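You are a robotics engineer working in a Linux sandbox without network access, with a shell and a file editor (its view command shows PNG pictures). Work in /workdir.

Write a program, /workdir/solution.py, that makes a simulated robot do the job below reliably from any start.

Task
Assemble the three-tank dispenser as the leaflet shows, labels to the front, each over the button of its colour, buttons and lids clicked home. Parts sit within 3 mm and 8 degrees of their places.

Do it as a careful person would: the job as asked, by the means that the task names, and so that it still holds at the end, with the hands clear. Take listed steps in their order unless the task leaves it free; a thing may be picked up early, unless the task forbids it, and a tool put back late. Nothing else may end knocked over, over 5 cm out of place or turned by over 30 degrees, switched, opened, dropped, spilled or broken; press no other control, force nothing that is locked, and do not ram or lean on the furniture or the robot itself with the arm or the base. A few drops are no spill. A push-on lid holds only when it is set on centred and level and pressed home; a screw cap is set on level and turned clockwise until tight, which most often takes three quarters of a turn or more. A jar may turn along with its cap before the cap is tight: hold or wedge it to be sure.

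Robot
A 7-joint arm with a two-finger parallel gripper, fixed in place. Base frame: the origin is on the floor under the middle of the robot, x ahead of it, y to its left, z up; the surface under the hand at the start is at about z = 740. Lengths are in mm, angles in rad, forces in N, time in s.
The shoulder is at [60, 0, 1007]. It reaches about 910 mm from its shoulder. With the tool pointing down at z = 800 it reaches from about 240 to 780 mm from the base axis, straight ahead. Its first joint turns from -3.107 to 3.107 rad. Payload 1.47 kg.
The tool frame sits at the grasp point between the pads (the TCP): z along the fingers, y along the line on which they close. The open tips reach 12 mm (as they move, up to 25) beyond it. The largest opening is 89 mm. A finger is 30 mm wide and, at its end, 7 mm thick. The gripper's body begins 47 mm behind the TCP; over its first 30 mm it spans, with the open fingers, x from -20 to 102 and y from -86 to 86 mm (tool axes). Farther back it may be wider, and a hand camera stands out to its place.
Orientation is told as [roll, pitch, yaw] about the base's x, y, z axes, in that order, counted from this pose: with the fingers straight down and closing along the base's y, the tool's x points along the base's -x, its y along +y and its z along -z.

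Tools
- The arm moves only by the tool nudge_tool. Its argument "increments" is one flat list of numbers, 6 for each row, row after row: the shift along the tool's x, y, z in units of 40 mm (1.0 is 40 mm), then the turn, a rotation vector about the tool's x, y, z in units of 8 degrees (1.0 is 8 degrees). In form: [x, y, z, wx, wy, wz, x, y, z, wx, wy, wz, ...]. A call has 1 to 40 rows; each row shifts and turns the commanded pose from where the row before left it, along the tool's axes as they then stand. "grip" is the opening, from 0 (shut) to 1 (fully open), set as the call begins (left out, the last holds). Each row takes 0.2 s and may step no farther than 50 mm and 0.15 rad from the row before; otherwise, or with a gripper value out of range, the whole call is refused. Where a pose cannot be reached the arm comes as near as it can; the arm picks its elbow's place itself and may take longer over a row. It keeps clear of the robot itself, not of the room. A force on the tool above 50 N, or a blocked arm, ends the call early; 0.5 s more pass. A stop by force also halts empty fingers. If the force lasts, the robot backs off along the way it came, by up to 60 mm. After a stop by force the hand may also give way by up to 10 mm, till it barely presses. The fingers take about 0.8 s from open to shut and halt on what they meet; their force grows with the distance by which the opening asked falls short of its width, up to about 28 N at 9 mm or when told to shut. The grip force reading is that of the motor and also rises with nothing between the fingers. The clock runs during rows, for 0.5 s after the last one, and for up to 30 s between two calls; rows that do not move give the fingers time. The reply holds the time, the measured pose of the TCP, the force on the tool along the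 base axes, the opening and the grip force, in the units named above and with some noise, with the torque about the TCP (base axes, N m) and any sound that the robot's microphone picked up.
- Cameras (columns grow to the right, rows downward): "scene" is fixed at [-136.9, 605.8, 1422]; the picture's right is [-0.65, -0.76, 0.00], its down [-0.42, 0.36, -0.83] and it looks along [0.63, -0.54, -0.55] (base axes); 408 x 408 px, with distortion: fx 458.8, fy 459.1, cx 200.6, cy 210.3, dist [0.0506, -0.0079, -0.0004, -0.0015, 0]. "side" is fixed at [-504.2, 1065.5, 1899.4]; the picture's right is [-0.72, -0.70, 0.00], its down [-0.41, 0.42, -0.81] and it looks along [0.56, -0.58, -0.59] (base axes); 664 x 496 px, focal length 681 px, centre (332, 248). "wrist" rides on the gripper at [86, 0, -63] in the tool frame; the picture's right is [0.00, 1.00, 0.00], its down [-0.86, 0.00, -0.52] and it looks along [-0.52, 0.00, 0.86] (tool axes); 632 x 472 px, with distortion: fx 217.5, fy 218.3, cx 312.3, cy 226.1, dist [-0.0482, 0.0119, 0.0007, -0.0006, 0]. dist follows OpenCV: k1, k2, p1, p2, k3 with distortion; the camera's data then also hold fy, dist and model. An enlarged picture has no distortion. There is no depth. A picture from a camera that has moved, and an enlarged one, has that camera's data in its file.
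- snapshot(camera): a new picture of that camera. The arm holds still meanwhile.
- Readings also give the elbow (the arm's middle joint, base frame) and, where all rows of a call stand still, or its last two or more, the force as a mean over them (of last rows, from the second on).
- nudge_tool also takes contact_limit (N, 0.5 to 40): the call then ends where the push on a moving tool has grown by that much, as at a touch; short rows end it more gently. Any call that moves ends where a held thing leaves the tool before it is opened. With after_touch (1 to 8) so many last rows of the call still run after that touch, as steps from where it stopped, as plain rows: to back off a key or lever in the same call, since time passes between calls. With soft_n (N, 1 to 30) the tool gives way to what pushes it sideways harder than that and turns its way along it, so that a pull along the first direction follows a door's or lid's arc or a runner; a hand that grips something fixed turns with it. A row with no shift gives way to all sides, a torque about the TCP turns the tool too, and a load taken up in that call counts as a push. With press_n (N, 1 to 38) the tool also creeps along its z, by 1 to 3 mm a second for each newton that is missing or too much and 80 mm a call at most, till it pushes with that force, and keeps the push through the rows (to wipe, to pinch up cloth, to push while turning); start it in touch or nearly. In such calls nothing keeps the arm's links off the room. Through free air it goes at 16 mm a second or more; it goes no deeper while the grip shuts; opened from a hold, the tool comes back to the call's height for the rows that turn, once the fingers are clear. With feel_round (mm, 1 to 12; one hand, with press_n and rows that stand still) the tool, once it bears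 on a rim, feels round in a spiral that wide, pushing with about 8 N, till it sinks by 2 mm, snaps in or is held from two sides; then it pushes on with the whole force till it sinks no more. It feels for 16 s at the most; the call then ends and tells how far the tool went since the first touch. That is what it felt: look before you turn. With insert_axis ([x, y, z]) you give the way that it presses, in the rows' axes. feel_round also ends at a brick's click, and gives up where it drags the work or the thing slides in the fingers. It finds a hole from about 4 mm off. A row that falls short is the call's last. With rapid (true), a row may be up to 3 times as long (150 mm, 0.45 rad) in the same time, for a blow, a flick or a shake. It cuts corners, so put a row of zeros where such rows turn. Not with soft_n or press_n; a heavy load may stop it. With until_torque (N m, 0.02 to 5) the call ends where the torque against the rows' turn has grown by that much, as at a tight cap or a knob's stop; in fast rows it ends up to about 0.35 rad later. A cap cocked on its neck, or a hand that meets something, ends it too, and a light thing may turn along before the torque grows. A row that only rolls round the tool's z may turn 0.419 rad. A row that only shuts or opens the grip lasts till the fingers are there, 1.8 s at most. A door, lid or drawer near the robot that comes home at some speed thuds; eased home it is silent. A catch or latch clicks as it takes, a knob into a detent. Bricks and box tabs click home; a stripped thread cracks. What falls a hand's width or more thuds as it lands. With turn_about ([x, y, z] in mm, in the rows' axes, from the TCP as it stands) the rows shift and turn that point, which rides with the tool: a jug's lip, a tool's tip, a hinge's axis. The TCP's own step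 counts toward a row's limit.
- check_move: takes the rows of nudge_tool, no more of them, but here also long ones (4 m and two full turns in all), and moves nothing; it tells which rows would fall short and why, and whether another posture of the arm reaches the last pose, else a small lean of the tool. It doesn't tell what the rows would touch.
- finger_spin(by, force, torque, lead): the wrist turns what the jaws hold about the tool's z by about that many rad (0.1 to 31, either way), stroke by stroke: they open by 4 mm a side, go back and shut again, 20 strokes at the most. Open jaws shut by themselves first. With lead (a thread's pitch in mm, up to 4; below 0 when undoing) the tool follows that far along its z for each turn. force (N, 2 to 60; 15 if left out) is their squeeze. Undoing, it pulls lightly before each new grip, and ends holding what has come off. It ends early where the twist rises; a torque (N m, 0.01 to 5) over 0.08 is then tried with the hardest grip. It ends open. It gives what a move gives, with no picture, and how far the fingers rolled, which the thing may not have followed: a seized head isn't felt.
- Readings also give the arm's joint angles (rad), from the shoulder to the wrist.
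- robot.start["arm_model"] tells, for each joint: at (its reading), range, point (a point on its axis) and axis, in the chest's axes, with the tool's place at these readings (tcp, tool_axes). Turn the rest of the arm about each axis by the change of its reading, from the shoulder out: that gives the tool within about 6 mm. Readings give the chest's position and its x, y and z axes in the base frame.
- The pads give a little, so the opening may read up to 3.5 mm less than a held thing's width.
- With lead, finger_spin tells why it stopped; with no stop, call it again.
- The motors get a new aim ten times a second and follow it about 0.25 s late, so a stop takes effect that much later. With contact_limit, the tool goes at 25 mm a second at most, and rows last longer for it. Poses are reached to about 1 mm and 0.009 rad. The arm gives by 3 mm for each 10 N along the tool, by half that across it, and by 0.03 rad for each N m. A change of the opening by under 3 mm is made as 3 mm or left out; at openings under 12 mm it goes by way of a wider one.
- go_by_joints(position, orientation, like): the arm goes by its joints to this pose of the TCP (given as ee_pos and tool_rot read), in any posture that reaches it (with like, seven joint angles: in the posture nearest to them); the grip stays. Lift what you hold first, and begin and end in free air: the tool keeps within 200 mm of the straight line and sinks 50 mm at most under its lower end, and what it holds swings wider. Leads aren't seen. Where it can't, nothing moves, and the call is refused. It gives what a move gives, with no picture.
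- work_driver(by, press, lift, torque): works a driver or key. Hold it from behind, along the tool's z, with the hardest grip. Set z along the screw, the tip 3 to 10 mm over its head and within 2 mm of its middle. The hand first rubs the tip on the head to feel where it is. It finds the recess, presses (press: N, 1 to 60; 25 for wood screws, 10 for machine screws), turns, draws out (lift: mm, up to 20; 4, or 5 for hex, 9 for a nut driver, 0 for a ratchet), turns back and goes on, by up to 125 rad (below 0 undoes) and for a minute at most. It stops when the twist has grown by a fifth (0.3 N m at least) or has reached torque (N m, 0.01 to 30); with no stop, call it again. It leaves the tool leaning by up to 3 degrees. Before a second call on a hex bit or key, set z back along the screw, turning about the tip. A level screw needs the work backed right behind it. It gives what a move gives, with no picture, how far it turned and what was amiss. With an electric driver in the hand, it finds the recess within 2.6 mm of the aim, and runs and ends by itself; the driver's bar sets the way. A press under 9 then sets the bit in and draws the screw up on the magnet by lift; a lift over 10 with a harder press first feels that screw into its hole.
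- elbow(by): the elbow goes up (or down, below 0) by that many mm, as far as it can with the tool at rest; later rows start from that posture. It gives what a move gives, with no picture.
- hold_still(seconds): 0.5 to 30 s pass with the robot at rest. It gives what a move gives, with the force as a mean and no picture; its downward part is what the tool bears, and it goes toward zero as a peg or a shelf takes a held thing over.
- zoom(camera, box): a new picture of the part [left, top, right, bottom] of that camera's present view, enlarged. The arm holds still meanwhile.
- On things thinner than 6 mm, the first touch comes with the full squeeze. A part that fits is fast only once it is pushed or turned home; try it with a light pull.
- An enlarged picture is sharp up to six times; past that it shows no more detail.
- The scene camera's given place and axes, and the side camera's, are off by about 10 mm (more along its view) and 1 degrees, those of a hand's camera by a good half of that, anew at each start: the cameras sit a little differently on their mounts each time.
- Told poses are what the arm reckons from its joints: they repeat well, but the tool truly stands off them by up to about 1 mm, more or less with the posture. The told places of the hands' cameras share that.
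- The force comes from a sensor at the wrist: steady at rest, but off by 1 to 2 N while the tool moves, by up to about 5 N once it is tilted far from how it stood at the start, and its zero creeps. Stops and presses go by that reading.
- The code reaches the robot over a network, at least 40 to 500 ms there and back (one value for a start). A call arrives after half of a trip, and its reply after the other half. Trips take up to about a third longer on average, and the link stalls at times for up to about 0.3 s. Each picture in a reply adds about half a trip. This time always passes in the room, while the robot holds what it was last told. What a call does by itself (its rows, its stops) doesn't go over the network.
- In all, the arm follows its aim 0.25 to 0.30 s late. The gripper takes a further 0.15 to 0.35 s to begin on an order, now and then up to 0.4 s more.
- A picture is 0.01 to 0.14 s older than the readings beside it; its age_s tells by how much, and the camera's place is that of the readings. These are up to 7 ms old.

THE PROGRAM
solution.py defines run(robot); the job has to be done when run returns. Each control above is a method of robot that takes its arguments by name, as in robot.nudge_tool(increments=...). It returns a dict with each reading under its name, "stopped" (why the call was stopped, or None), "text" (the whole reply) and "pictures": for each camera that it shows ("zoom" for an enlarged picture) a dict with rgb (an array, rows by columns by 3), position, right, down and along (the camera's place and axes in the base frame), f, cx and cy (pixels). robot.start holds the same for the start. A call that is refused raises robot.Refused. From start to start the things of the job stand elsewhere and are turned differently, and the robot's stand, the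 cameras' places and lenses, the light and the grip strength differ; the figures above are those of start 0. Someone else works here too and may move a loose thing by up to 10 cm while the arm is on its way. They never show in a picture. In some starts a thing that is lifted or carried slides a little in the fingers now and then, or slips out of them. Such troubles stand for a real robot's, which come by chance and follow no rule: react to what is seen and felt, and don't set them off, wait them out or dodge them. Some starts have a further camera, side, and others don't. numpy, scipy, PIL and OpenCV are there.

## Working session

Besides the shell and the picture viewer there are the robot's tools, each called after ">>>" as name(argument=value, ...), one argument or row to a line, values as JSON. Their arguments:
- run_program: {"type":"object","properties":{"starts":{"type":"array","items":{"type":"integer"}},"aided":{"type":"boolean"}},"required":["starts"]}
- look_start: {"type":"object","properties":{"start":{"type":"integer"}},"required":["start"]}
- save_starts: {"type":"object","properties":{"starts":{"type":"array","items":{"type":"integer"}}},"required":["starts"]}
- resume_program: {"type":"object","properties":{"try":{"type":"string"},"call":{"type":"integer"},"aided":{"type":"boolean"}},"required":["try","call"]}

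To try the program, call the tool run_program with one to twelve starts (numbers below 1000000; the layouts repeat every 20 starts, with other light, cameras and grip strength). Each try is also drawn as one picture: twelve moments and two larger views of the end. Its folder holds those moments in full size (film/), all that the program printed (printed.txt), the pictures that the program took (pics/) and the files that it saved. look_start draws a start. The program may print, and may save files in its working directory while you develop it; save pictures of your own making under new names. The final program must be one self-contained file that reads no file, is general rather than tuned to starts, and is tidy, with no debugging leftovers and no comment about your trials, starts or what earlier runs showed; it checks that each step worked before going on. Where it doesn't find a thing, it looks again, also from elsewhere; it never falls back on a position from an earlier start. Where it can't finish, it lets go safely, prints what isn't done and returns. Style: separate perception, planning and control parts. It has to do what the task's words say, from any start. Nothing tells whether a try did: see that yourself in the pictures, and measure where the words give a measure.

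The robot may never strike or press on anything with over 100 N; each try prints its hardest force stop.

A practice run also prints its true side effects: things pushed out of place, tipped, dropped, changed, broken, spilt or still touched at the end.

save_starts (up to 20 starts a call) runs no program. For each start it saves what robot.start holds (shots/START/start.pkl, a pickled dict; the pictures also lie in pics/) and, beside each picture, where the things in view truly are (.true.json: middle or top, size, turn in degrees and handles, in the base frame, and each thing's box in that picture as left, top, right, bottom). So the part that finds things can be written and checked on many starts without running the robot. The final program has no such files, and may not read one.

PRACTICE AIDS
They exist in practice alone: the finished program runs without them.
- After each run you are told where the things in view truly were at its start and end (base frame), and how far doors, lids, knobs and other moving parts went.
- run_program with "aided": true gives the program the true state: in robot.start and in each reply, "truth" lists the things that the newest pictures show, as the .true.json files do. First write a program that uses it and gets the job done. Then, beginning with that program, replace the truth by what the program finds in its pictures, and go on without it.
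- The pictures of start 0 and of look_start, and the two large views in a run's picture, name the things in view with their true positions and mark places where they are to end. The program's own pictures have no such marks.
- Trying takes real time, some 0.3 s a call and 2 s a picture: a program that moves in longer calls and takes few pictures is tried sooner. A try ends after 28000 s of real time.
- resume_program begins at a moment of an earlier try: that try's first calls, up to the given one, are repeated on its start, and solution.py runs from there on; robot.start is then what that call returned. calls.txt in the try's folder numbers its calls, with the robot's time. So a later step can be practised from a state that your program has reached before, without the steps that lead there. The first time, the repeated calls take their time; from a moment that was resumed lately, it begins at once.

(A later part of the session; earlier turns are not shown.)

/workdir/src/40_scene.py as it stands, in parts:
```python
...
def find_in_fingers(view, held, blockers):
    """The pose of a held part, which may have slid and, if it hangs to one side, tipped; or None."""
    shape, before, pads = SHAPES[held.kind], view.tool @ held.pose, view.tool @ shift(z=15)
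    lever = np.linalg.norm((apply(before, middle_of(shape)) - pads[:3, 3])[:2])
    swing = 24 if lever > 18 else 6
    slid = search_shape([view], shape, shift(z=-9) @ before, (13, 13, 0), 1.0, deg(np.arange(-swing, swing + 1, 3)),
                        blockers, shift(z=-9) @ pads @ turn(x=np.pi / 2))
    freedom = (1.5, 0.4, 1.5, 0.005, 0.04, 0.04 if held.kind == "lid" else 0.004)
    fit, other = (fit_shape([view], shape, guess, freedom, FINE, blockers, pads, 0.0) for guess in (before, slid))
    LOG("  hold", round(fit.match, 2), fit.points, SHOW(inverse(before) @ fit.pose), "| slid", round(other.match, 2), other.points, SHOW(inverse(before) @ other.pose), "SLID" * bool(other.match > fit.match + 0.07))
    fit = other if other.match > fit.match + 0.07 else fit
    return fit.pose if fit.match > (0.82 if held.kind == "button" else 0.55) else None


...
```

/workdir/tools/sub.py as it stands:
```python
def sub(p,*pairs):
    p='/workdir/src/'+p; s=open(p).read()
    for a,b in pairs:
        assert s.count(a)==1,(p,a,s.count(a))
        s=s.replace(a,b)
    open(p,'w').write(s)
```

```bash
cd /workdir && sed -n 301,545p src/50_planning.py; cat src/60_control.py
```

```text
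    "ring": Handling(width=32, tips=1, middle=(0, 4), yaws=ANY_YAW, seat=(0, 110),
                     entry=((0, 33), (0, 23)), rim=18, press=(17, 0, 8), across=(32, 0, 4)),
    "tank": Handling(width=50, tips=65, middle=(0, 77), yaws=(0, 90, -90, 180), seat=(0, 118),
                     entry=((0, 25), (0, 15)), rim=10, press=(43, 0, 90), across=(50, 0, 65)),
    "lid": Handling(width=17.5, tips=12, middle=(0, 19), yaws=ANY_YAW, seat=(0, 201),
                    entry=((0, 22), (0, 12)), rim=7, press=(0, 0, 25), across=(51, 0, 9), clicks=True)}
TILTS = (0, -8, 8, -16, 16, -24, -30)
FREE_AIR, CARRY_GAP = 115.0, 18.0


def seat_of(kind, bay, housing):
    x, z = HANDLING[kind].seat
    return housing @ shift(x, BAY_Y[bay], z)


def way_in(kind, seat):
    return [seat @ shift(x, 0, z) for x, z in HANDLING[kind].entry] + [seat]


def hand_on(kind, yaw, tilt):
    """The hand's pose in a part's axes. A tilted hand takes a low part with its lower corner."""
    how = HANDLING[kind]
    x, z = how.middle
    aside = np.clip(tilt / deg(16), -1, 1) * 6 * (kind in ("ring", "lid"))
    pose = hand_pose((x, 0, z), yaw, tilt) @ shift(aside)
    sink = (pose[2, 3] - how.tips - 15 * abs(np.sin(tilt))) / np.cos(tilt)
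    return pose @ shift(z=sink - finger_reach(how.width))


def headroom(hand, width):
    """How far the hand stays over the plane z = 0. Its body counts as lower than it is."""
    points = hand_points(width + 14)
    return (apply(hand, points)[:, 2] - 9 * (points[:, 2] < -25)).min()


@functools.lru_cache(maxsize=None)
def hands_across(kind, tilt):
    """The hand's poses, in a fallen part's axes, that take it across its y axis; the most upright first."""
    (width, x, z), rest, hands = HANDLING[kind].across, resting(kind, tilt), []
    own = apply(rest, shape_points(SHAPES[kind]))
    for slant, yaw in itertools.product(sorted(range(-48, 69, 6), key=abs), (0, np.pi)):
        hand = hand_pose(apply(rest, (x, 0, z)), yaw, deg(slant))
        inside = apply(inverse(hand), own)
        inside = inside[(np.abs(inside[:, 0]) < 17) & (np.abs(inside[:, 1]) > 10)]
        hand = hand @ shift(z=min(10, 35 + inside[:, 2].min()) - finger_reach(width))
        lift = max(2 - headroom(hand, width), 0)
        if lift < 10:
            hands.append(inverse(rest) @ shift(z=lift) @ hand)
    return hands


def righted(tilt):
    """The tilt at which a fallen part is set down next: a quarter turn is as much as the hand can do."""
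    return int(np.sign(tilt) * max(abs(tilt) - 90, 0))


def righting_hands(kind, tilt):
    """Those hands across a fallen part that can bring it lowest over the table once it is turned."""
    hands, rest = hands_across(kind, tilt), resting(kind, righted(tilt))
    rooms = [min(headroom(rest @ hand, HANDLING[kind].across[0]), 0) for hand in hands]
    return [hand for hand, room in zip(hands, rooms) if room > max(rooms) - 3.5]


def next_hand(kind, tilt):
    """The hand's pose with which a part that rests at this tilt is best taken up again."""
    if tilt and tilt in RESTS[kind]:
        return righting_hands(kind, tilt)[0]
    return inverse(resting(kind, tilt)) @ hand_on(kind, 0, 0)


@dataclass
class Grasp:
    thing: Thing
    part: np.ndarray    # the thing's pose, turned within its symmetry to face the hand
    hand: np.ndarray    # the hand's pose in these axes
    width: float
    cost: float
    gap: float = 0.0
    in_way: list = field(default_factory=list)

    @property
    def pose(self):
        return self.part @ self.hand


def grasps_on(thing, hands=hands_across):
    """All the ways to take a thing."""
    kind, how, period = thing.kind, HANDLING[thing.kind], deg(RESTS[thing.kind][thing.tilt])
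    if thing.tilt:
        parts = [thing.ground @ turn(z=spin) @ resting(kind, thing.tilt) for spin in np.arange(0, 6.2, period)]
        return [Grasp(thing, part, hand, how.across[0], 2 * lean(part @ hand @ FINGERS_DOWN))
                for part in parts for hand in hands(kind, thing.tilt)]
    grasps = []
    for yaw, tilt in itertools.product(deg(how.yaws), deg(TILTS)):
        aside = yaw if kind == "tank" else wrap(yaw, period) if period else 0.0
        cost = abs(tilt) * (3 + (tilt > 0)) + 0.7 * min(abs(aside), 1.5)
        grasps.append(Grasp(thing, thing.pose @ turn(z=yaw - aside), hand_on(kind, aside, tilt), how.width, cost))
    return grasps


class Planner:
    def __init__(self, kinematics, scene):
        self.kinematics, self.scene = kinematics, scene
        self.tried = []   # the hand's poses at earlier grasps, which are not taken again so readily

    def reach_costs(self, poses, now):
        return self.kinematics.postures(poses, now)[1]

    def room_at(self, pose, gap):
        """How far the hand keeps from everything at this pose, up to a limit."""
        placed = self.scene.fixtures() + [thing.placed for thing in self.scene.loose]
        return Obstacles(placed).clearance(apply(pose, hand_points(gap)), 40.0)

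    def struck(self, poses, points, spare, but=None):
        """The loose things that points come near on their way through these poses."""
        return [thing for thing in self.scene.loose if thing is not but
                and Obstacles([thing.placed]).along(poses, points, spare) < spare]

    def can_insert(self, kind, hand, seat, now):
        poses = [pose @ hand for pose in way_in(kind, seat)]
        poses.insert(0, shift(z=50) @ poses[0])
        points = hand_points(HANDLING[kind].width + 9)
        if kind == "button" and apply(hand, points)[:, 2].min() > 9:
            return False   # the pads have to bear on it in line with its stem
        return (np.isfinite(self.reach_costs(poses, now)).all()
                and Obstacles(self.scene.fixtures()).along(poses, points, 5.0) > 0.5)

    def choose(self, options, now, suits=lambda grasp: True):
        """The best of some grasps on one thing, with its opening and the loose things in its way."""
        if not options:
            return None
        thing, poses = options[0].thing, np.array([option.pose for option in options])
        costs = np.maximum(self.reach_costs(poses, now), self.reach_costs(shift(z=FREE_AIR) @ poses, now))
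        for option, pose, cost in zip(options, poses, costs):
            option.cost += 0.5 * cost + 3 * sum(
                apart(pose, other) < 25 and np.linalg.norm(untwist(inverse(other) @ pose)[3:]) < deg(25)
                for other in self.tried)
        fixed = Obstacles(self.scene.fixtures())
        loose = Obstacles([other.placed for other in self.scene.loose if other is not thing])
        best = None
        for option in sorted(options, key=lambda option: option.cost):
            if option.cost >= (best.cost if best else np.inf):
                break
            path = [shift(z=FREE_AIR) @ option.pose, shift(z=4) @ option.pose]
            for spare, extra in ((14, 0.0), (8, 0.6)):
                points = hand_points(option.width + spare)
                room = fixed.along(path, points, 16.0)
                if room < 3.5:
                    continue
                near = loose.along(path, points, room)
                in_way = self.struck(path, points, 3.5, thing) if near < 3.5 else []
                cost = option.cost + extra + (16 - max(near, 3.5)) ** 2 / 80 + 4 * len(in_way)
                if cost < (best.cost if best else np.inf) and suits(option):
                    best = replace(option, cost=cost, gap=option.width + spare, in_way=in_way)
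                if near >= 16:
                    break
        return best

    def grasp_for_seat(self, thing, seat, now):
        """The best grasp from which an upright part can be put in its seat."""
        kind, roll = thing.kind, self.kinematics.roll
        options = [replace(option, cost=option.cost + 0.125 * abs(roll(option.pose) - roll(seat @ option.hand)))
                   for option in grasps_on(thing) if kind == "tank" or option.hand[1, 1] > 0]
        grasp = self.choose(options, now, lambda option: self.can_insert(kind, option.hand, seat, now))
        if grasp:
            points = hand_points(HANDLING[kind].width + 9, (SHAPES[kind], inverse(grasp.hand)))
            poses = [pose @ grasp.hand for pose in way_in(kind, seat)]
            grasp.in_way += self.struck([shift(z=FREE_AIR) @ poses[0], *poses], points, 7.0, thing)
            grasp.in_way += self.contents(thing)
        return grasp

    def contents(self, thing):
        """What has fallen into a tray."""
        if thing.kind != "tray":
            return []
        return self.struck([thing.pose @ shift(z=5)], skin(SHAPES["tray"][0]), 0.1, thing)

    def grasp_for_righting(self, thing, now):
        """The best free grasp with which a fallen part can be turned toward upright and set down."""
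        grasp = self.choose(grasps_on(thing, righting_hands), now)
        if grasp and not grasp.in_way and next(self.free_spots(thing, grasp.hand, righted(thing.tilt), now), None):
            return grasp
        return None

    def grasp_for_clearing(self, things, now):
        """A free grasp on one of these things, or else on something that hinders taking them."""
        queue = list(things)
        for thing in queue:
            grasp = self.choose(grasps_on(thing), now)
            if grasp and not grasp.in_way:
                return grasp
            queue += [other for other in (grasp.in_way if grasp else ()) if other not in queue]
        return None

    def free_spots(self, thing, hand, tilt, now, keep_free=()):
        """Yields the thing at places where this hand can set it down at a tilt, to be taken up again."""
        scene, rest = self.scene, resting(thing.kind, tilt)
        placed = scene.fixtures() + [other.placed for other in scene.loose if other is not thing]
        size = 60.0 if thing.kind == "tray" else 35.0
        spots = scene.table.grid(15.0).reshape(-1, 3)
        reach = np.linalg.norm((spots - self.kinematics.shoulder)[:, :2], axis=1)
        spots = spots[(reach > 340) & (reach < 660) & (scene.table.inside(spots) > size)]
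        room = np.min([depth_in(other, apply(inverse(pose), spots + z * UP))
                       for other, pose in [*placed, *keep_free] for z in (4, 36)], 0)
        cost = np.linalg.norm(spots - thing.pose[:3, 3], axis=1) / 12 - room.clip(None, size + 45)
        cost -= scene.table.inside(spots).clip(None, 90) / 2
        obstacles, reserved = Obstacles(placed), Obstacles(keep_free)
        own = apply(rest, shape_points(SHAPES[thing.kind]))
        how, hands = HANDLING[thing.kind], [rest @ hand, rest @ next_hand(thing.kind, tilt)]
        fingers = hand_points(max(how.width + 30, how.across[0] + 14 if thing.tilt else 0))
        bodies = [own, *(apply(pose, fingers) for pose in hands)]
        yaws = [0, 35, -35, 70, -70] + [105, -105, 140, -140, 180] * bool(thing.tilt)
        cost[room < size] = np.inf
        for _ in range(120):
            if np.isinf(cost.min(initial=np.inf)):
                return
            spot = spots[cost.argmin()]
            cost[np.linalg.norm(spots - spot, axis=1) < 25] = np.inf
            for yaw in deg(yaws):
                ground = shift(*spot) @ turn(z=heading(scene.table.axes) + yaw)
                path = [shift(z=FREE_AIR) @ ground, ground]
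                if (scene.table.inside(apply(ground, own)).min() > 12
                        and reserved.clearance(apply(ground, own), 10.0) >= 10
                        and all(obstacles.along(path, points, 12.0) >= 12 for points in bodies)
                        and self.reach_costs([stop @ pose for stop in path for pose in hands], now).max() < 1.6):
                    yield replace(thing, pose=ground @ rest, tilt=tilt)
                    break

    def course(self, start, goal, now, points, load=None):
        """Poses that lead the hand from start to goal; None if the goal is out of reach.

        An empty hand stays above everything loose. A load (its points in the tool's axes) is
        carried no higher than the things in its way ask for.
        """
        (posture,), (cost,) = self.kinematics.postures([goal], now)
        if not np.isfinite(cost):
            return None
        rolls = self.kinematics.roll(start, now[6]), self.kinematics.roll(goal, posture[6])
        return Course(self.kinematics, self.scene, start, goal, rolls, points, load).best()


# ======================================================================================
# Control: the arm and its camera
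# ======================================================================================

class Trouble(Exception):
    """A step did not go as planned."""


class NoWay(Trouble):
    """The arm can't get to a pose."""


class Missing(Trouble):
    """A part is nowhere to be found."""


class Arm:
    """Moves the hand, and keeps track of the pose that it was last told to take."""

    def __init__(self, robot):
        self.robot, self.clicks, self.squeezing = robot, 0, False
        self._read(robot.start)
        self.aim = self.pose.copy()

    def _read(self, reply):
        self.gap, self.angles = reply["finger_gap"], np.array(reply["joint angles"])
        self.force, self.moment = np.array(reply.get("mean force", reply["force"])), np.array(reply["moment"])
        self.pose = shift(*reply["ee_pos"])
        self.pose[:3, :3] = Rotation.from_euler("xyz", reply["tool_rot"]).as_matrix()
        self.pose = self.pose @ FINGERS_DOWN
        self.clicks += any(word in str(reply.get("heard", "")) for word in ("snap", "click"))

    def _call(self, control, aim, **arguments):
        """Runs a control that should end at the aim. Gives the reason if it ended early."""
        try:
            reply = getattr(self.robot, control)(**arguments)
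        except self.robot.Refused as refusal:
            raise NoWay(str(refusal)) from refusal
        self._read(reply)
        short = "out of reach" in reply["text"]
        self.aim = self.pose.copy() if reply["stopped"] or short else aim.copy()
        if short:
            raise NoWay("the arm fell short of its aim")
        return reply["stopped"]

    def _rows(self, poses):
        steps = [untwist(inverse(a) @ b) for a, b in zip([self.aim, *poses], poses)]
        return (np.array(steps) / np.repeat([40.0, deg(8)], 3)).ravel().tolist()

    def _nudge(self, poses, **options):
        for first in range(0, len(poses), 40):
            some = poses[first:first + 40]
            stopped = self._call("nudge_tool", some[-1], increments=self._rows(some), **options)
            if stopped:
                return stopped
        return None

    def _line(self, target, step):
        angle = np.linalg.norm(untwist(inverse(self.aim) @ target)[3:])
        count = int(max(apart(self.aim, target) / step, angle / 0.1)) + 1
        return [between(self.aim, target, (k + 1) / count) for k in range(count)]

    def reaches(self, poses):
        """Tells whether the arm, as it stands, can follow these poses."""
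        some = poses[::-(len(poses) // 40 + 1)][::-1]
        try:
            text = self.robot.check_move(increments=self._rows(some))["text"]
            LOG("  check", text[:300]) if "every row is in reach" not in text else None
            return "every row is in reach" in text
        except self.robot.Refused:
            return False

    def follow(self, poses):
        stopped = self._nudge(poses)
        if stopped:
            raise Trouble(stopped)

    def move(self, target, step=20.0, rest=0):
        """Goes along a straight line, and stands still for some rows."""
        self.follow(self._line(target, step) + [target] * rest)

    def feel(self, target, limit=5.0, step=4.0):
        """Goes slowly along a straight line. Tells whether it was stopped on the way."""
        return bool(self._nudge(self._line(target, step), contact_limit=limit))

    def approach(self, target):
        """Goes slowly to a pose that should be free."""
        if self.feel(target, 6.0, 8.0):
            raise Trouble("the hand met something on its way")

    def settle(self, target, within=0.5, free=UP):
        """Corrects the aim until the hand is at the target; along one direction less exactly."""
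        for _ in range(3):
            error = untwist(inverse(self.pose) @ target)
            off = self.pose[:3, :3] @ error[:3]
            if np.linalg.norm(off - 0.5 * free * (off @ free)) < within and np.linalg.norm(error[3:]) < 0.013:
                break
            self.move(self.aim @ twist(error * (1.0 if np.linalg.norm(off) > 2 else 0.6)))

    def push(self, way, step, unloaded):
        """Pushes on by a step and gives way to side forces. Gives the force against the way."""
        load = self.force - unloaded
        side = load - way * (load @ way)
        self.move(shift(*way * step + (0.2 * side).clip(-1.5, 1.5)) @ self.aim, rest=2)
        return -(self.force - unloaded) @ way

    def feel_round(self, way):
        """Feels round for the opening with what the hand holds."""
        self._nudge([self.aim] * 2, press_n=10, feel_round=4, insert_axis=(way @ self.aim[:3, :3]).tolist())
        self.aim = self.pose.copy()

    def relax(self, unloaded):
        """Eases off until the hand hardly bears on anything."""
        for _ in range(5):
            load = self.force - unloaded
            if np.linalg.norm(load) < 4:
                break
            self.move(between(self.aim, self.pose, 0.8) if np.linalg.norm(load) > 10
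                      else shift(*0.25 * load) @ self.aim, rest=2)

    def grip(self, gap):
        self.squeezing = gap == 0
        self._nudge([self.aim], grip=float(np.clip(gap / FULL_GAP, 0, 1)))

    def weigh(self):
        """The force reading at rest."""
        self._nudge([self.aim] * 2)
        return self.force

    def swing(self, pose, posture):
        """Goes to a pose by the joints."""
        angles = Rotation.from_matrix((pose @ FINGERS_DOWN)[:3, :3]).as_euler("xyz")
        stopped = self._call("go_by_joints", pose, position=pose[:3, 3].tolist(),
                             orientation=angles.tolist(), like=posture.tolist())
        if stopped:
            raise Trouble(stopped)


class Camera:
    """Takes the wrist camera's pictures."""

    def __init__(self, arm):
        self.arm, self.rig = arm, Rig()
        self.lens = arm.robot.start["pictures"]["wrist"]
        self.size = np.array(self.lens["rgb"].shape[1::-1])

    def view(self, picture):
        return View(picture, self.rig, self.arm.pose, self.arm.gap)

    def whole(self):
        return self.view(self.arm.robot.snapshot(camera="wrist")["pictures"]["wrist"])

    def part(self, middle, times):
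        half = self.size / 2 / np.clip(times, 1, 6)
        middle = np.clip(middle, half, self.size - half)
        corners = np.r_[middle - half, middle + half].round().astype(int)
        return self.view(self.arm.robot.zoom(camera="wrist", box=corners.tolist())["pictures"]["zoom"])

    def halves(self):
        """Two enlarged pictures of what the gripper leaves in sight."""
        return [self.part(self.size * (x, 0.37), 2) for x in (0.26, 0.74)]

    def close(self, points, margin=8.0):
        """An enlarged picture that holds these points, with a margin in mm."""
        local = apply(inverse(self.arm.pose @ self.rig.place @ self.rig.mount), points)
        depth = local[:, 2:].clip(40)
        flat = (local[:, :2] / depth).clip(-1.5, 1.5)
        flat *= 1 + self.lens["dist"][0] * (flat ** 2).sum(1, keepdims=True)
        low, high = (flat - margin / depth).min(0), (flat + margin / depth).max(0)
        middle = (low + high) / 2 * self.lens["f"] + (self.lens["cx"], self.lens["cy"])
        return self.part(middle, (self.size / (high - low) / self.lens["f"]).min())
```

```bash
cd /workdir && cat src/65_worker.py; cat tools/devlog.py
```

```text
# ======================================================================================
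# Control: getting about and looking round
# ======================================================================================

class Worker:
    """Takes the hand through the room and keeps the scene up to date."""

    def __init__(self, robot):
        self.arm, self.kinematics = Arm(robot), Kinematics(robot.start)
        self.camera = Camera(self.arm)
        groups = [[self.camera.view(picture) if name == "wrist" else View(picture, Rig())]
                  for name, picture in robot.start["pictures"].items()]
        self.scene = Scene(find_table(groups, TABLE_HEIGHT))
        self.planner = Planner(self.kinematics, self.scene)
        self.held = None
        self.bay_hues = None
        self.stale = False   # whether things may lie otherwise than the scene has them
        self.lost = dict.fromkeys(SHAPES, 0)

    def points(self):
        return hand_points(self.arm.gap, self.held and self.held.placed)

    def rise(self):
        """Lifts the hand straight up, over everything loose."""
        lift = self.scene.table.height + FREE_AIR - apply(self.arm.aim, self.points())[:, 2].min()
        if lift > 5:
            self.arm.move(shift(z=lift) @ self.arm.aim)

    def glide(self, goal):
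        """Goes to a pose, over or round whatever is in the way. Tells whether there was a way."""
        arm = self.arm
        if self.planner.room_at(goal, arm.gap) < 0.5:
            LOG("  NOWAY no room", goal[:3, 3])
            return False
        course = self.planner.course(arm.aim, goal, arm.angles, self.points(), self.held and self.held.corners)
        if not course or not arm.reaches(course):
            LOG("  NOWAY", goal[:3, 3], bool(course))
            return False
        arm.follow(course)
        return True

    def untangle(self):
        """Brings the arm back to its plain posture, at a place where that hardly moves the hand."""
        for posture in self.kinematics.plain_postures(heading(self.scene.table.axes), self.arm.angles):
            pose = self.kinematics.forward(posture[None])[0][0]
            if self.planner.room_at(pose, self.arm.gap) >= 40 and self.glide(pose):
                with contextlib.suppress(NoWay):
                    return self.arm.swing(pose, posture)
        return None

    def travel(self, goal):
        if not self.held and abs(self.arm.angles[2]) > 1.0 and apart(self.arm.pose, goal) > 170:
            self.untangle()
        if self.glide(goal):
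            return
        if not self.held and np.isfinite(self.planner.reach_costs([goal], self.arm.angles)[0]):
            self.untangle()
            if self.glide(goal):
                return
        raise NoWay("there is no clear way")

    def travel_with(self, goal, gap):
        """Takes the empty hand to a pose and an opening. On the way it has the narrower one."""
        self.rise()
        if gap < self.arm.gap:
            self.arm.grip(gap)
        self.travel(goal)
        if abs(self.arm.angles[0]) > 2.6:   # the shoulder has wound up on the way
            self.untangle()
            self.travel(goal)
        if gap > self.arm.gap + 1:
            self.arm.grip(gap)

    def visit(self, poses):
        """Goes to the first of these poses that can be reached."""
        for pose in poses:
            try:
                if self.planner.room_at(pose, self.arm.gap) > 12:
                    self.travel(pose)
                    return True
            except NoWay:
                continue
        return False

    def overhead(self, x, ys):
        """Pictures from above a row of places on the table, the nearer end first."""
        table, views = self.scene.table, []
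        backward = apply(inverse(table.axes), self.arm.pose[:3, 3])[1] > ys.mean()
        for y in ys[::-1] if backward else ys:
            if self.visit(overhead_views(table, self.kinematics.shoulder, x, y)):
                views += self.camera.halves()
        return views

    def front_row(self, attempt):
        table = self.scene.table
        inset, margin = ((140, 190), (60, 120), (220, 260))[attempt % 3]
        return self.overhead(table.low[0] + inset, np.linspace(table.low[1] + margin, table.high[1] - margin, 5))

    def back_row(self, attempt):
        table = self.scene.table
        middle = apply(inverse(table.axes), self.scene.housing[:3, 3])[1] + (0, -60, 60)[attempt % 3]
        return self.overhead(table.high[0] - 100, middle + np.array([-130, 30, 220]))

    def find_fixtures(self):
        """Finds the table's edges, the housing and the leaflet; gives the views that show them."""
        scene, views = self.scene, []
        for attempt in range(3):
            views += self.front_row(attempt)
            scene.table = find_table([views], scene.table.height)
            survey = Survey(views, scene.table)
            housing, leaflet = survey.find_housing(), survey.find_leaflet()
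            if housing is not None and leaflet is not None:
                scene.housing = find_mount(survey.nearest(housing, 3), HOUSING, housing)
                scene.leaflet = scene.housing @ inverse(housing) @ leaflet
                return views
        raise Trouble("the housing and the leaflet were not found")

    def calibrate(self, overhead):
        """Finds the camera's mount and the housing's pose, from several sides."""
        scene = self.scene
        views = Survey(overhead, scene.table).nearest(scene.housing, 3)
        for y, *angles in ((0, 100, 5), (-30, -80, 5), (-40, 0, 5), (50, 0, -12)):
            views += self.look_from(scene.housing @ shift(-10, y, 80), apply(scene.housing, corners_of(HOUSING)),
                                    [angles], (290, 350, 420))
        fingers = [view.with_hand() for view in overhead[:12]]
        rough = find_mount(views, HOUSING, scene.housing)
        fit = fit_shape(views, HOUSING, rough, (5, 5, 3, 0, 0, 0.03), (3, 2, 2, 1.5, 1),
                        noise=ROUGH_NOISE, finger_views=fingers)
        if fit.match < 0.5:
            raise Trouble("the views of the housing don't agree")
        fit = fit_shape(views, HOUSING, fit.pose, (5, 5, 3, 0, 0, 0.01), (2, 1.5, 1, 1), finger_views=fingers)
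        sunk = TABLE_HEIGHT - fit.pose[2, 3]   # within the pictures' error, the told height is the better one
        scene.housing = fit_shape(views, HOUSING, shift(z=sunk * (abs(sunk) < 3)) @ fit.pose, (5, 5, 0, 0, 0, 0.01),
                                  (1.5, 1, 1, 0.7, 0.7, 0.5), finger_views=fingers).pose
        scene.table = find_table([overhead], scene.housing[2, 3])

    def look_from(self, target, points, angles, distances):
        """Yields enlarged pictures of some points from each reachable yaw and tilt (degrees) about a pose."""
        for yaw, tilt in angles:
            if self.visit(viewpoint(target[:3, 3], far, heading(target) + deg(yaw), deg(tilt)) for far in distances):
                yield self.camera.close(points, 15)

    def search_ledges(self, views, missing):
        """Looks for parts that have fallen on the housing, at a seat or into the tray."""
        scene, housing = self.scene, self.scene.housing
        views = [*views, *self.look_from(housing @ shift(-25, 0, 60), apply(housing, corners_of(HOUSING)),
                                         ((-40, -10), (0, -20), (0, 20), (40, -10)), (300, 350, 420))]
        for kind in filter(missing.get, missing):
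            rim = HANDLING[kind].rim
            ledges = [(housing @ shift(-35, 0, PLATE_TOP), (65, 150, 0)), (housing @ shift(z=SHELF_TOP), (22, 120, 0))]
            ledges += [(tray.pose @ shift(z=TRAY_FLOOR), (36, 88, 0)) for tray in scene.loose if tray.kind == "tray"]
            ledges += [(seat_of(kind, bay, housing) @ shift(z=rim / 2), (12, 12, rim / 2 + 1)) for bay in range(3)
                       if (kind, bay) not in scene.fitted and HANDLING[kind].way[2]]
            found = Survey(views, scene.table).search_ledges(kind, missing[kind], ledges, scene.everything())
            LOG("  on ledges", [(t.kind, t.tilt, t.pose[:3, 3].round().tolist(), round(float(t.match), 2)) for t in found])
            scene.loose += found
        return views

    def study_tank(self, tank, views, fallen):
        """Finds which end of a tank is up and where its label is, if need be from closer by."""
        scene, blockers = self.scene, self.scene.everything(but=tank)
        front = heading(scene.table.axes) - heading(tank.ground)
        yaws = sorted((45, -45, 135, -135), key=lambda yaw: abs(wrap(deg(yaw) - front)))
        closer = self.look_from(tank.ground @ shift(z=40), tank.corners, [(yaw, -12) for yaw in yaws], (240, 300, 380))
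        while True:
            tank = right_end_up(views, tank, blockers) if fallen else tank
            tank = tank if tank.tilt else read_label(views, tank, scene.wood, blockers)
            view = next(closer, None) if tank.hue is None and not tank.tilt else None
            if view is None:
                LOG("  tank", tank.tilt, tank.hue)
                return tank
            views = [*views, view]

    def missing(self):
        """How many parts of each kind are neither fitted nor known to lie about."""
        kinds = [thing.kind for thing in [*self.scene.loose, *self.scene.fitted.values()]]
        return {kind: (1 if kind == "tray" else len(BAY_Y)) - kinds.count(kind) for kind in SHAPES}

    def survey(self, views=()):
        """Finds the loose parts. While any is newly missing it looks again, from other places."""
        scene = self.scene
        for attempt in range(3):
            fallen = not views
            if not views:
                self.rise()
                views = self.front_row(attempt) + self.back_row(attempt)
            survey = Survey(views, scene.table)
            scene.wood, leaflet, scene.loose = survey.wood, survey.find_leaflet(), []
            scene.leaflet = scene.leaflet if leaflet is None else leaflet
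            scene.loose = survey.find_parts(self.missing(), scene.everything(), fallen)
            if fallen and any(self.missing().values()):
                views = self.search_ledges(views, self.missing())
            LOG("SURVEY", [(t.kind, t.tilt, *t.pose[:2, 3].round().tolist(), round(float(t.match), 2)) for t in scene.loose])
            if attempt == 2 or all(count <= self.lost[kind] for kind, count in self.missing().items()):
                break
            views = ()
        self.lost, self.stale = self.missing(), False
        for index, thing in enumerate(scene.loose):
            if thing.kind == "tank":
                scene.loose[index] = self.study_tank(thing, views, fallen)

    def read_leaflet(self, views):
        """Reads which colour belongs in which bay, if need be from closer by."""
        scene = self.scene
        plan = scene.leaflet @ SHEET_PLAN
        corners = apply(plan, [(0, y, z) for y in (-70, 70) for z in (-38, 38)])
        closer = self.look_from(plan, corners, ((0, -25), (25, -25), (-25, -25), (0, -10)), (260, 320, 400))
        for some in itertools.chain([views], ([view] for view in closer)):
            self.bay_hues = read_leaflet(some, scene.leaflet, scene.wood, scene.everything()[1:])
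            if self.bay_hues:
                return
        raise Trouble("the leaflet can't be read")

    def get_bearings(self):
        self.arm.grip(FULL_GAP)
        views = self.find_fixtures()
        views += self.back_row(0)
        self.calibrate(views)
        self.survey(views)
        self.read_leaflet(views)




# ---- development only ----
import pickle as _pickle, time as _time
np.set_printoptions(precision=2, suppress=True, linewidth=200)
_LOG = open("log.txt", "w")
def LOG(*a):
    print(*a, file=_LOG, flush=True)
_PLAIN = ('stopped','text','t','ee_pos','tool_rot','force','moment','finger_gap','grip_force','joint angles','elbow',"joints allow a turn about the tool's z of",'chest position','chest axes','truth','pictures','mean force')
_JOB = []; DROPS = None
class Spy:
    def __init__(s, robot):
        s.r = robot; s.start = robot.start; s.Refused = robot.Refused; s.n = 0; s.drops = 0; s.truth = {}; s.note(robot.start)
    def note(s, o):
        if 'truth' in o: s.seen = o['truth']
    def near(s, o):
        if not o.get('truth') or not hasattr(s, 'tool'): return ''
        t = min([t for t in o['truth'] if 'centre' in t], key=lambda t: np.linalg.norm(np.array(t['centre']) - s.tool[:3, 3]))
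        return f"T {t['name']} {t['centre']} rel {apply(inverse(s.tool), t['centre']).round(1).tolist()} yaw {t['yaw']} tilt {t['tilt']}"
    def nudge_tool(s, **k):
        rows = len(k['increments']) // 6
        job = _JOB[0] if _JOB else None
        if DROPS and job and job.held and set(k) == {'increments'} and rows >= 6 and s.drops < DROPS[1]:
            if not hasattr(s, 'rng'): s.rng = np.random.default_rng(int(abs(sum(s.start['ee_pos'])) * 10) + DROPS[2])
            if s.rng.random() < DROPS[0].get(job.held.kind, 0):
                n = int(s.rng.integers(2, rows + 1)); s.drops += 1; call = s.__getattr__('nudge_tool')
                LOG('INJECT drop', job.held.kind, n, 'of', rows)
                o = call(increments=k['increments'][:6 * n])
                if not o['stopped']:
                    call(increments=[0.0] * 18, grip=min((o['finger_gap'] + 22) / 88.8, 1)); call(increments=[0.0] * 6, grip=0.0)
                    o = call(increments=[0.0] * 6); o['stopped'] = 'injected: the held thing left the tool'
                return o
        return s.__getattr__('nudge_tool')(**k)
    def __getattr__(s, name):
        def call(**k):
            s.n += 1
            show = {a: (np.round(np.reshape(b, (-1, 6)).sum(0) * [40, 40, 40, 8, 8, 8], 1).tolist() + [len(b) // 6] if a == 'increments' else np.round(b, 2).tolist() if not isinstance(b, str) else b) for a, b in k.items()}
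            try:
                o = getattr(s.r, name)(**k)
            except s.r.Refused as e:
                LOG(f'#{s.n} REFUSED', name, show, e); s.n -= 1; raise
            s.note(o)
            if name in ('snapshot', 'zoom'):
                LOG(f'#{s.n}', name, show.get('box', ''), s.near(o), list(o) if s.n < 6 else '')
                p = list(o['pictures'].values())[0]
                _pickle.dump({'pictures': {'p': {**p, 'rgb': cv2.imencode('.png', p['rgb'])[1]}}, 'truth': o.get('truth'), 'gap': getattr(s, 'gap', 88.8), 'tool': getattr(s, 'tool', None)}, open(f'p{s.n:04d}.pkl', 'wb'))
            elif 'ee_pos' in o:
                s.gap = o['finger_gap']; s.tool = shift(*o['ee_pos']); s.tool[:3, :3] = Rotation.from_euler('xyz', o['tool_rot']).as_matrix(); s.tool = s.tool @ FINGERS_DOWN
                LOG(f'#{s.n}', name[:5], *[f'{a[:5]}={b}' for a, b in show.items()], '->', o['t'], o['ee_pos'], np.round(np.degrees(o['tool_rot']), 1).tolist(), 'F', o.get('mean force', o['force']), 'M', o['moment'], 'gap', o['finger_gap'], o['grip_force'],
                    *(['J', np.round(o['joint angles'], 2).tolist()]), (o['stopped'] or '')[:70], *[f'{a}:{o[a]}' for a in o if a not in _PLAIN and not a.startswith('stopped')])
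            return o
        return call
def SHOW(p): return untwist(p) * [1, 1, 1, 57.3, 57.3, 57.3]
def LOG_CAL(job):
    _JOB[:] = [job]
    _pickle.dump(((job.camera.rig.place, job.camera.rig.mount), job.scene.housing, job.scene.leaflet, job.bay_hues), open("cal.pkl", "wb"))
    LOG("CAL", SHOW(job.camera.rig.mount), job.camera.rig.place[:3, 3], job.scene.housing[:3, 3], np.degrees(heading(job.scene.housing)), np.degrees(job.bay_hues or 0))
def LOG_STATE(job):
    s = job.scene; T = lambda t: t and (t.kind, t.pose, t.hue, t.tilt)
    _pickle.dump(dict(rig=(job.camera.rig.place, job.camera.rig.mount, job.camera.rig._readings), table=(s.table.axes, s.table.low, s.table.high), housing=s.housing, leaflet=s.leaflet, wood=s.wood,
        loose=[T(t) for t in s.loose], fitted={k: T(t) for k, t in s.fitted.items()}, held=T(job.held), hues=job.bay_hues, done=job.done, angles=job.arm.angles, aim=job.arm.aim, gap=job.arm.gap,
        start={k: v for k, v in job.arm.robot.start.items() if k not in ("pictures", "truth")}), open(f"state{job.arm.robot.n:04d}.pkl", "wb"))
_run = run
def run(robot):
    import traceback
    t0 = _time.time()
    try: _run(Spy(robot))
    except Exception:
        LOG("CRASH", traceback.format_exc()); print("CRASH", traceback.format_exc()[-300:])
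    LOG("END real", round(_time.time() - t0), "cpu", round(_time.process_time()))
```

```bash
cd /workdir && cat src/70_job.py
```

```text
# ======================================================================================
# Control: taking parts up and setting them down
# ======================================================================================

class Handler(Worker):
    """Takes parts up, watches how they lie in the fingers, and sets them down."""

    def __init__(self, robot):
        super().__init__(robot)
        self.width = 0.0   # of the part in the fingers

    def holding(self, kind):
        return -(7 if kind == "ring" else 3.5) < self.arm.gap - self.width < 3

    def find_again(self, thing, span, blockers):
        """A close look at a part that is about to be gripped. Gives its pose."""
        yaws = turns(thing.kind, span if RESTS[thing.kind][thing.tilt] else 0)
        view = self.camera.close(thing.corners, span + 6)
        seen = examine([view], thing, self.scene.wood, blockers, (span, span, 0), yaws)
        LOG("  seen", DEBUG[-1].notes, SHOW(inverse(thing.pose) @ DEBUG[-1].pose))
        if seen is None or (thing.kind == "button" and abs(wrap(seen.hue - thing.hue)) > 0.7):
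            raise Trouble(f"the {thing.kind} is no longer where it was")
        return seen.pose

    def pick(self, grasp):
        arm, scene, thing = self.arm, self.scene, grasp.thing
        LOG("PICK", thing.kind, thing.tilt, grasp.part[:3, 3], "cost", round(grasp.cost, 2), "gap", grasp.gap, SHOW(grasp.pose @ FINGERS_DOWN))
        self.planner.tried.append(grasp.pose)
        lift = scene.table.height + FREE_AIR - apply(grasp.pose, hand_points(grasp.gap))[:, 2].min()
        self.travel_with(shift(z=max(lift, 45)) @ grasp.pose, grasp.gap)
        if scene.changed(self.camera.whole(), grasp.part[:3, 3]):
            raise Trouble("something has been moved")
        arm.approach(shift(z=45) @ grasp.pose)
        blockers = scene.everything(but=thing)
        thing.pose = self.find_again(thing.at(grasp.part), 8.0, blockers)
        target = thing.pose @ grasp.hand
        arm.move(shift(z=45) @ target)
        arm.approach(target)
        arm.settle(target, 1.0)
        self.find_again(thing, 2.0, blockers)
        arm.grip(0)
        self.width = grasp.width
        if not self.holding(thing.kind):
            raise Trouble(f"the fingers missed the {thing.kind}")
        fit = fit_shape([self.camera.close(thing.corners, 10)], SHAPES[thing.kind], thing.pose,
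                        (2, 3, 0, 0, 0, 0.05), FINE, blockers, thing.ground)
        LOG("  gripped", round(fit.match, 2), fit.points, SHOW(grasp.hand @ inverse(arm.pose) @ fit.pose))
        gone = [thing, *self.planner.contents(thing)]
        scene.loose = [other for other in scene.loose if other not in gone]
        self.stale |= len(gone) > 1
        self.held = thing.at(inverse(arm.pose) @ fit.pose)
        self.draw_out()

    def draw_out(self):
        """Takes a tray or a button that reaches into the housing out to the front."""
        arm, housing = self.arm, self.scene.housing
        x, y, z = apply(inverse(housing) @ arm.pose, self.held.corners).T
        inside = (x > -37) & (x < WALL_FRONT + 3) & (np.abs(y) < 112) & (z < SHELF_TOP - 3)
        if HANDLING[self.held.kind].way[0] and inside.any():
            arm.approach(shift(z=max(PLATE_TOP + 12 - z.min(), 0)) @ arm.aim)
            arm.approach(shift(*housing[:3, 0] * (-62 - x[inside].max())) @ arm.aim)

    def check_hold(self, also=np.zeros((0, 3))):
        """Measures anew how the part lies between the fingers: it may have slid.

        Gives the picture, which shows some further points as well.
        """
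        held = self.held
        if not self.holding(held.kind):
            raise Trouble(f"the {held.kind} has left the fingers")
        corners = apply(self.arm.pose, held.corners)
        view = self.camera.close(np.r_[corners, corners - 20 * UP, also], 12)
        pose = find_in_fingers(view, held, self.scene.built())
        held.pose = inverse(view.tool) @ (shift(z=-12) @ view.tool @ held.pose if pose is None else pose)
        if pose is None:
            raise Trouble(f"it can't be told how the {held.kind} lies in the fingers")
        return view

    def let_go(self):
        self.arm.grip(self.width + 9)
        self.held = None

    def put_down(self, depth):
        """Lowers the held part until it touches something, and lets go."""
        self.arm.feel(shift(z=-depth) @ self.arm.aim, 3.0, 2.0)
        if not self.holding(self.held.kind):
            raise Trouble(f"the {self.held.kind} has left the fingers")
        self.let_go()

    def set_aside(self, tilt, keep_free=()):
        """Sets the held part down on a free spot of the table, at this tilt."""
        arm, held = self.arm, self.held
        self.draw_out()
        spots = self.planner.free_spots(held.at(arm.pose @ held.pose), inverse(held.pose), tilt, arm.angles, keep_free)
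        for spot in itertools.islice(spots, 6):
            LOG("ASIDE", held.kind, tilt, spot.pose[:3, 3], SHOW(spot.pose @ inverse(held.pose) @ FINGERS_DOWN))
            if self.glide(shift(z=CARRY_GAP) @ spot.pose @ inverse(held.pose)):
                self.check_hold()
                arm.move(shift(z=CARRY_GAP) @ spot.pose @ inverse(held.pose))
                self.put_down(CARRY_GAP + 8)
                self.scene.loose.append(spot)
                self.stale |= tilt != held.tilt
                if spot.kind == "tank" and spot.hue is None and not self.stale:
                    self.rise()
                    self.scene.loose[-1] = self.study_tank(spot, [], False)
                return
        raise NoWay(f"there is no room to set the {held.kind} down")

    def clear_away(self, things, keep_free=()):
        """Moves one of these things, or something that hinders that, to a free spot."""
        grasp = self.planner.grasp_for_clearing(things, self.arm.angles)
        if grasp is None:
            raise NoWay(f"the {things[0].kind} can't be taken up")
        self.pick(grasp)
        self.set_aside(grasp.thing.tilt, [([box((-200, 0), (-115, 115), (0, 150))], self.scene.housing), *keep_free])

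    def stand_up(self, thing):
        """Turns a fallen part toward upright; where it lies badly for that, moves it first."""
        grasp = self.planner.grasp_for_righting(thing, self.arm.angles)
        if grasp is None:
            return self.clear_away([thing])
        self.pick(grasp)
        return self.set_aside(righted(thing.tilt))

    def recover(self):
        """Gets the hand empty and free after something went wrong."""
        arm = self.arm
        with contextlib.suppress(Trouble):
            arm.weigh()
            if self.held and self.holding(self.held.kind):
                self.set_aside(self.held.tilt)
        if self.held:
            self.stale = True
            with contextlib.suppress(Trouble):
                if self.holding(self.held.kind):
                    self.put_down(apply(arm.pose, hand_points(arm.gap))[:, 2].min() - self.scene.table.height + 2)
            self.held = None
        with contextlib.suppress(Trouble):
            if arm.squeezing:
                arm.grip(arm.gap + 9)
            self.rise()


# ======================================================================================
# The job
# ======================================================================================

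TRAY = ("tray", 1)
STEPS = [TRAY] + [(kind, bay) for kind in ("button", "valve", "ring", "tank", "lid") for bay in range(3)]
RESTS_ON = {"ring": "valve", "tank": "ring", "lid": "tank"}
COLOURED = ("button", "tank")
BAY_NAMES = ("left", "middle", "right")
HARDEST_PUSH = 41.0
TRIES = 8


class Assembler(Handler):
    """Fetches the parts one by one, puts them in and checks them."""

    def __init__(self, robot):
        super().__init__(robot)
        self.done, self.tries = set(), dict.fromkeys(STEPS, 0)
        self.tray_searched = set()

    def belongs(self, thing, bay):
        if thing.kind not in COLOURED:
            return True
        return thing.hue is not None and np.argmin(np.abs(wrap(np.array(self.bay_hues) - thing.hue))) == bay

    def fetch(self, kind, bay):
        """Takes up a part for this seat, after standing it up and clearing away what hinders that."""
        scene, seat = self.scene, seat_of(kind, bay, self.scene.housing)
        for _ in range(10):
            if self.stale:
                self.survey()
            things = [thing for thing in scene.loose if thing.kind == kind]
            ready = [thing for thing in things if not thing.tilt and self.belongs(thing, bay)]
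            fallen = [thing for thing in things if thing.tilt]
            unread = [thing for thing in things if not thing.tilt and kind == "tank" and thing.hue is None]
            grasps = [self.planner.grasp_for_seat(thing, seat, self.arm.angles) for thing in ready]
            grasp = min(filter(None, grasps), key=lambda grasp: grasp.cost + 4 * len(grasp.in_way), default=None)
            if grasp and not grasp.in_way:
                return self.pick(grasp)
            if grasp:
                self.clear_away(grasp.in_way, [(hand_shape(grasp.gap), grasp.pose)])
            elif self.may_lie_in_tray(kind, bay, ready + fallen):
                self.take_tray_out()
                raise NoWay("the tray has to go back in first")
            elif ready:
                self.clear_away(ready)
            elif unread:
                self.clear_away(unread)
            elif fallen:
                self.stand_up(fallen[0])
            else:
                raise Missing(f"no {kind} for the {BAY_NAMES[bay]} bay is in sight")
        raise NoWay(f"the way to the {kind} can't be cleared")

    def may_lie_in_tray(self, kind, bay, things):
        """Tells whether the part for a seat is, or may be, in the fitted tray and out of reach there."""
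        tray = self.scene.fitted.get(TRAY)
        if tray is None or (not things and (not self.lost[kind] or (kind, bay) in self.tray_searched)):
            return False
        self.tray_searched.add((kind, bay))
        return all(thing in self.planner.contents(tray) for thing in things)

    def take_tray_out(self):
        tray = self.scene.fitted.pop(TRAY)
        self.scene.loose.append(tray)
        self.done.discard(TRAY)
        self.clear_away([tray])
        self.stale, self.lost = True, dict.fromkeys(SHAPES, 0)

    # ---- Putting a part in

    def local_seat(self, view, kind, bay):
        """The seat as this view shows it: the arm's reckoning is off a little with each posture."""
        scene = self.scene
        in_hand = [(SHAPES[kind], view.tool @ self.held.pose)] if self.held else []
        if kind == "lid":
            tank = scene.fitted["tank", bay]
            fit = fit_shape([view], *tank.placed, (1.0, 1.0, 0.3, 0, 0, 0.02), FINE[1:], in_hand, noise=0.0)
            LOG("  seat", round(fit.match, 2), fit.points, SHOW(inverse(tank.pose) @ fit.pose))
            return fit.pose @ shift(z=HANDLING["lid"].seat[1] - HANDLING["tank"].seat[1])
        fit = fit_shape([view], HOUSING, scene.housing, (1.0, 1.0, 0.3, 0, 0, 0.002), FINE[1:],
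                        in_hand + scene.built()[1:], noise=0.0)
        LOG("  seat", round(fit.match, 2), fit.points, SHOW(inverse(scene.housing) @ fit.pose))
        return seat_of(kind, bay, fit.pose)

    def drive(self, home, way, unloaded, limit_at):
        """Pushes toward home in small steps, up to a force that depends on how far it still is.

        A part that slips on as the hand eases off is pushed again. Gives the distance left; if the
        part has slid in the fingers, the distance at which it was held up.
        """
        arm, clicks, force, held_up = self.arm, self.arm.clicks, 0.0, []

        def short():
            return (home - arm.pose)[:3, 3] @ way

        def finished():
            return force >= limit_at(short()) or short() < -4 or (arm.clicks > clicks and short() < 3)
        for _ in range(30):
            if finished():
                arm.relax(unloaded)
                if finished():
                    break
                force = 0.0
            force = arm.push(way, np.clip((limit_at(short()) - force) / 2.2, 1.0, 3.0), unloaded)
            held_up += [short()] if force > 22 else []
        arm.relax(unloaded)
        LOG("  driven: short", round(short(), 1), "force", round(force, 1), "clicks", arm.clicks - clicks, "side", (home - arm.pose)[:3, 3])
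        return 0.0 if arm.clicks > clicks else held_up[0] if held_up and short() < -2.5 else short()

    def lower_between_rails(self, seat, home):
        """Lowers the tray onto the plate. Where it meets a rail, it steps away from that side."""
        arm, high, unloaded = self.arm, self.arm.aim, self.arm.moment
        for _ in range(6):
            arm.feel(shift(z=-16) @ high, 3.0, 2.5)
            LOG("  lowered", (arm.pose - home)[:3, 3])
            if (arm.pose - home)[2, 3] < 3:
                return True
            arm.move(shift(z=-1.5) @ arm.aim, rest=2)
            high = shift(*-np.sign((arm.moment - unloaded) @ seat[:3, 0]) * 0.8 * seat[:3, 1]) @ high
            arm.move(high)
        return False

    def put_in(self, kind, seat, feel_round):
        """Takes the held part along its way in. Tells whether it got well in; if not, backs out."""
        arm, how, way = self.arm, HANDLING[kind], seat[:3, :3] @ HANDLING[kind].way
        hover, start, home = [stop @ inverse(self.held.pose) for stop in way_in(kind, seat)]

        def limit_at(short):
            return 14.0 if short > how.rim - 2.5 else HARDEST_PUSH if how.clicks or short > 2 else 7.0
        arm.move(hover)
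        unloaded = arm.weigh()
        arm.feel(start, 6.0, 8.0)
        if apart(arm.pose, start) < 4:
            arm.settle(start, 0.6, way)
            if kind != "tray" or self.lower_between_rails(seat, home):
                arm.feel(shift(*way * ((home - start)[:3, 3] @ way + 4)) @ arm.aim, 5.0, 2.5)
                LOG("  felt", (home - arm.pose)[:3, 3])
                short = self.drive(home, way, unloaded, limit_at) if self.holding(kind) else np.inf
                if short > how.rim - 2.5 and feel_round and self.holding(kind):
                    arm.feel_round(way)
                    short = self.drive(home, way, unloaded, limit_at)
                if -3.5 < short < 0.55 * how.rim:
                    return True
            arm.move(start)
        arm.move(hover)
        return False

    def insert(self, kind, bay):
        """Puts the held part in its seat and lets go. Gives the seat as it was seen."""
        arm, seat = self.arm, seat_of(kind, bay, self.scene.housing)
        self.travel(way_in(kind, seat)[0] @ inverse(self.held.pose))
        for attempt in range(4):
            view = self.check_hold(Thing(kind, seat).corners)
            if not self.planner.can_insert(kind, inverse(self.held.pose), seat, arm.angles):
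                raise NoWay(f"the {kind} has slid too far in the fingers")
            seat = self.local_seat(view, kind, bay)
            if self.put_in(kind, seat, attempt > 0 and kind != "tray") and self.holding(kind):
                self.let_go()
                return seat
        raise Trouble(f"the {kind} doesn't go in")

    def press_home(self, kind, seat):
        """Presses a part that sits in its seat home with the finger tips."""
        arm, how = self.arm, HANDLING[kind]
        (gap, x, z), way = how.press, seat[:3, :3] @ how.way
        home = seat @ hand_pose((x, 0, z + finger_reach(gap)), 0)
        start = shift(*-way * (how.rim + 5)) @ home
        arm.move(shift(z=35) @ arm.aim)
        self.travel_with(start, gap)
        arm.settle(start, 0.8, way)
        unloaded = arm.weigh()
        arm.feel(shift(*way * (how.rim + 9)) @ arm.aim, 5.0, 2.5)
        self.drive(home, way, unloaded, lambda short: HARDEST_PUSH if how.clicks else 28.0 if short > 1.5 else 14.0)
        arm.move(start)

    def inspect(self, kind, bay, yaw):
        """Looks at a seat. Gives it as seen, and the part that is found in or just before it."""
        scene, shape, how = self.scene, SHAPES[kind], HANDLING[kind]
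        seat = seat_of(kind, bay, scene.housing)
        target = apply(seat, corners_of(shape).mean(0))
        if not self.visit(viewpoint(target, far, heading(seat) + yaw, deg(tilt))
                          for far, tilt in ((190, -8), (190, 0), (240, 0), (300, 8))):
            raise NoWay(f"the {kind} can't be looked at")
        view = self.camera.close(Thing(kind, seat).corners, 22)
        seat = self.local_seat(view, kind, bay)
        others = scene.built(but=(kind, bay))
        guess = search_shape([view], shape, seat @ shift(*-8 * how.way), 11 * np.abs(how.way), 1.0, blockers=others)
        fit = fit_shape([view], shape, guess, np.r_[0.6 + 2 * np.abs(how.way), 0.02, 0.02, 0.03], FINE, others, noise=0.0)
        thing = recognise([view], Thing(kind, fit.pose, match=fit.match), scene.wood, others)
        LOG("  placed", kind, DEBUG[-1].notes, fit.points, SHOW(inverse(seat) @ fit.pose), thing is not None)
        if thing and kind == "tank":
            thing = read_label([view], thing, scene.wood, others)
        return seat, thing if fit.match > 0.5 else None

    # ---- The steps

    def install(self, kind, bay):
        scene = self.scene
        self.fetch(kind, bay)
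        part, clicks = self.held, self.arm.clicks
        seat = self.insert(kind, bay)
        scene.fitted[kind, bay] = part.at(seat_of(kind, bay, scene.housing))
        if HANDLING[kind].clicks and self.arm.clicks == clicks:
            self.press_home(kind, seat)

    def confirm(self, kind, bay):
        """Makes sure that the right part is home in a seat, pressing it if it stands out."""
        for yaw in deg([0, 25, -25]):
            seat, thing = self.inspect(kind, bay, yaw)
            if thing is None or not self.belongs(thing, bay):
                continue
            off = untwist(inverse(seat) @ thing.pose)
            if np.linalg.norm(off[3:]) > deg(6):
                continue
            if off[:3] @ HANDLING[kind].way < -2:
                self.press_home(kind, seat)
            elif np.linalg.norm(off[:3]) < 2.6:
                return
        del self.scene.fitted[kind, bay]
        raise Trouble(f"the {kind} is not in its place")

    def next_step(self):
        """The first step of the leaflet that is not done, can be done and has not been given up."""
        return next(((kind, bay) for kind, bay in STEPS if (kind, bay) not in self.done and self.tries[kind, bay] < TRIES
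                     and (kind not in RESTS_ON or (RESTS_ON[kind], bay) in self.done)), None)

    def work(self):
        while step := self.next_step():
            try:
                LOG("=====", *step)
                LOG_STATE(self)
                if step not in self.scene.fitted:
                    self.install(*step)
                self.confirm(*step)
                self.done.add(step)
            except Trouble as trouble:
                LOG("TROUBLE", *step, trouble)
                LOG_STATE(self)
                self.tries[step] += TRIES / 2 if isinstance(trouble, Missing) else 1
                self.stale |= not isinstance(trouble, NoWay)
                self.recover()

    def assemble(self):
        """Does all the steps, and then looks once more at each part that has nothing on it."""
        self.work()
        self.done = {(kind, bay) for kind, bay in self.done if kind in RESTS_ON.values()}
        self.work()


def run(robot):
    job = Assembler(robot)
    try:
        job.get_bearings()
        LOG_CAL(job)
        job.assemble()
    except Trouble as trouble:
        print("Stopped:", trouble)
    job.recover()
    missing = [kind if kind == "tray" else f"{BAY_NAMES[bay]} {kind}" for kind, bay in STEPS
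               if (kind, bay) not in job.done]
    print("Not done: " + ", ".join(missing) if missing else "The dispenser is assembled.")
```

```bash
cd /workdir && cat tools/sub.py && python3 - <<'E'
exec(open('tools/sub.py').read())
sub('40_scene.py',("    return fit.pose if fit.match > (0.82 if held.kind == \"button\" else 0.55) else None","    return fit.pose if fit.points >= 30 and fit.match > (0.82 if held.kind == \"button\" else 0.55) else None"))
E
grep -h "  hold" runs/022_*/log.txt | awk '{print $3}' | sort -n | head -5; tools/build.sh tools/devlog.py && python3 -c "import solution" && nproc && cat tools/sum.py
```

```text
def sub(p,*pairs):
    p='/workdir/src/'+p; s=open(p).read()
    for a,b in pairs:
        assert s.count(a)==1,(p,a,s.count(a))
        s=s.replace(a,b)
    open(p,'w').write(s)
36
37
48
50
50
2
import re,sys
for r in sys.argv[1:]:
    L=open(r+'/log.txt').read().split('\n'); n=0; out=[]; step=''; last=''
    for l in L:
        m=re.match(r'#(\d+)',l); n=int(m[1]) if m else n
        if l.startswith('====='): step=l[6:]
        l=re.sub(r' stops so far.*| \(the readings.*|; the commanded.*','',l)
        if re.search(r'REFUSED|^TROUBLE|NOWAY|^  gone|CRASH|Error|heard:thud|passed its|SLID|^INJECT|^ASIDE|on ledges',l):
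            t=(l if not m else l[-70:])[:110]
            if l.startswith('ASIDE'): t=l[:l.index('[')]
            if 'SLID' in l: t='SLID '+l[7:100]
            if 'NOWAY' in l and 'NOWAY' in last: out[-1]+='+'
            else: out.append(f'  {n} {step}|{t}')
            last=l
    print('##',r,L[-2][:60],'calls',n,'swings',sum('go_by' in l for l in L),'surveys',sum(l.startswith('SURVEY') for l in L))
    for o in out[:24]: print(o)
    if len(out)>24: print('  ...',len(out))
```

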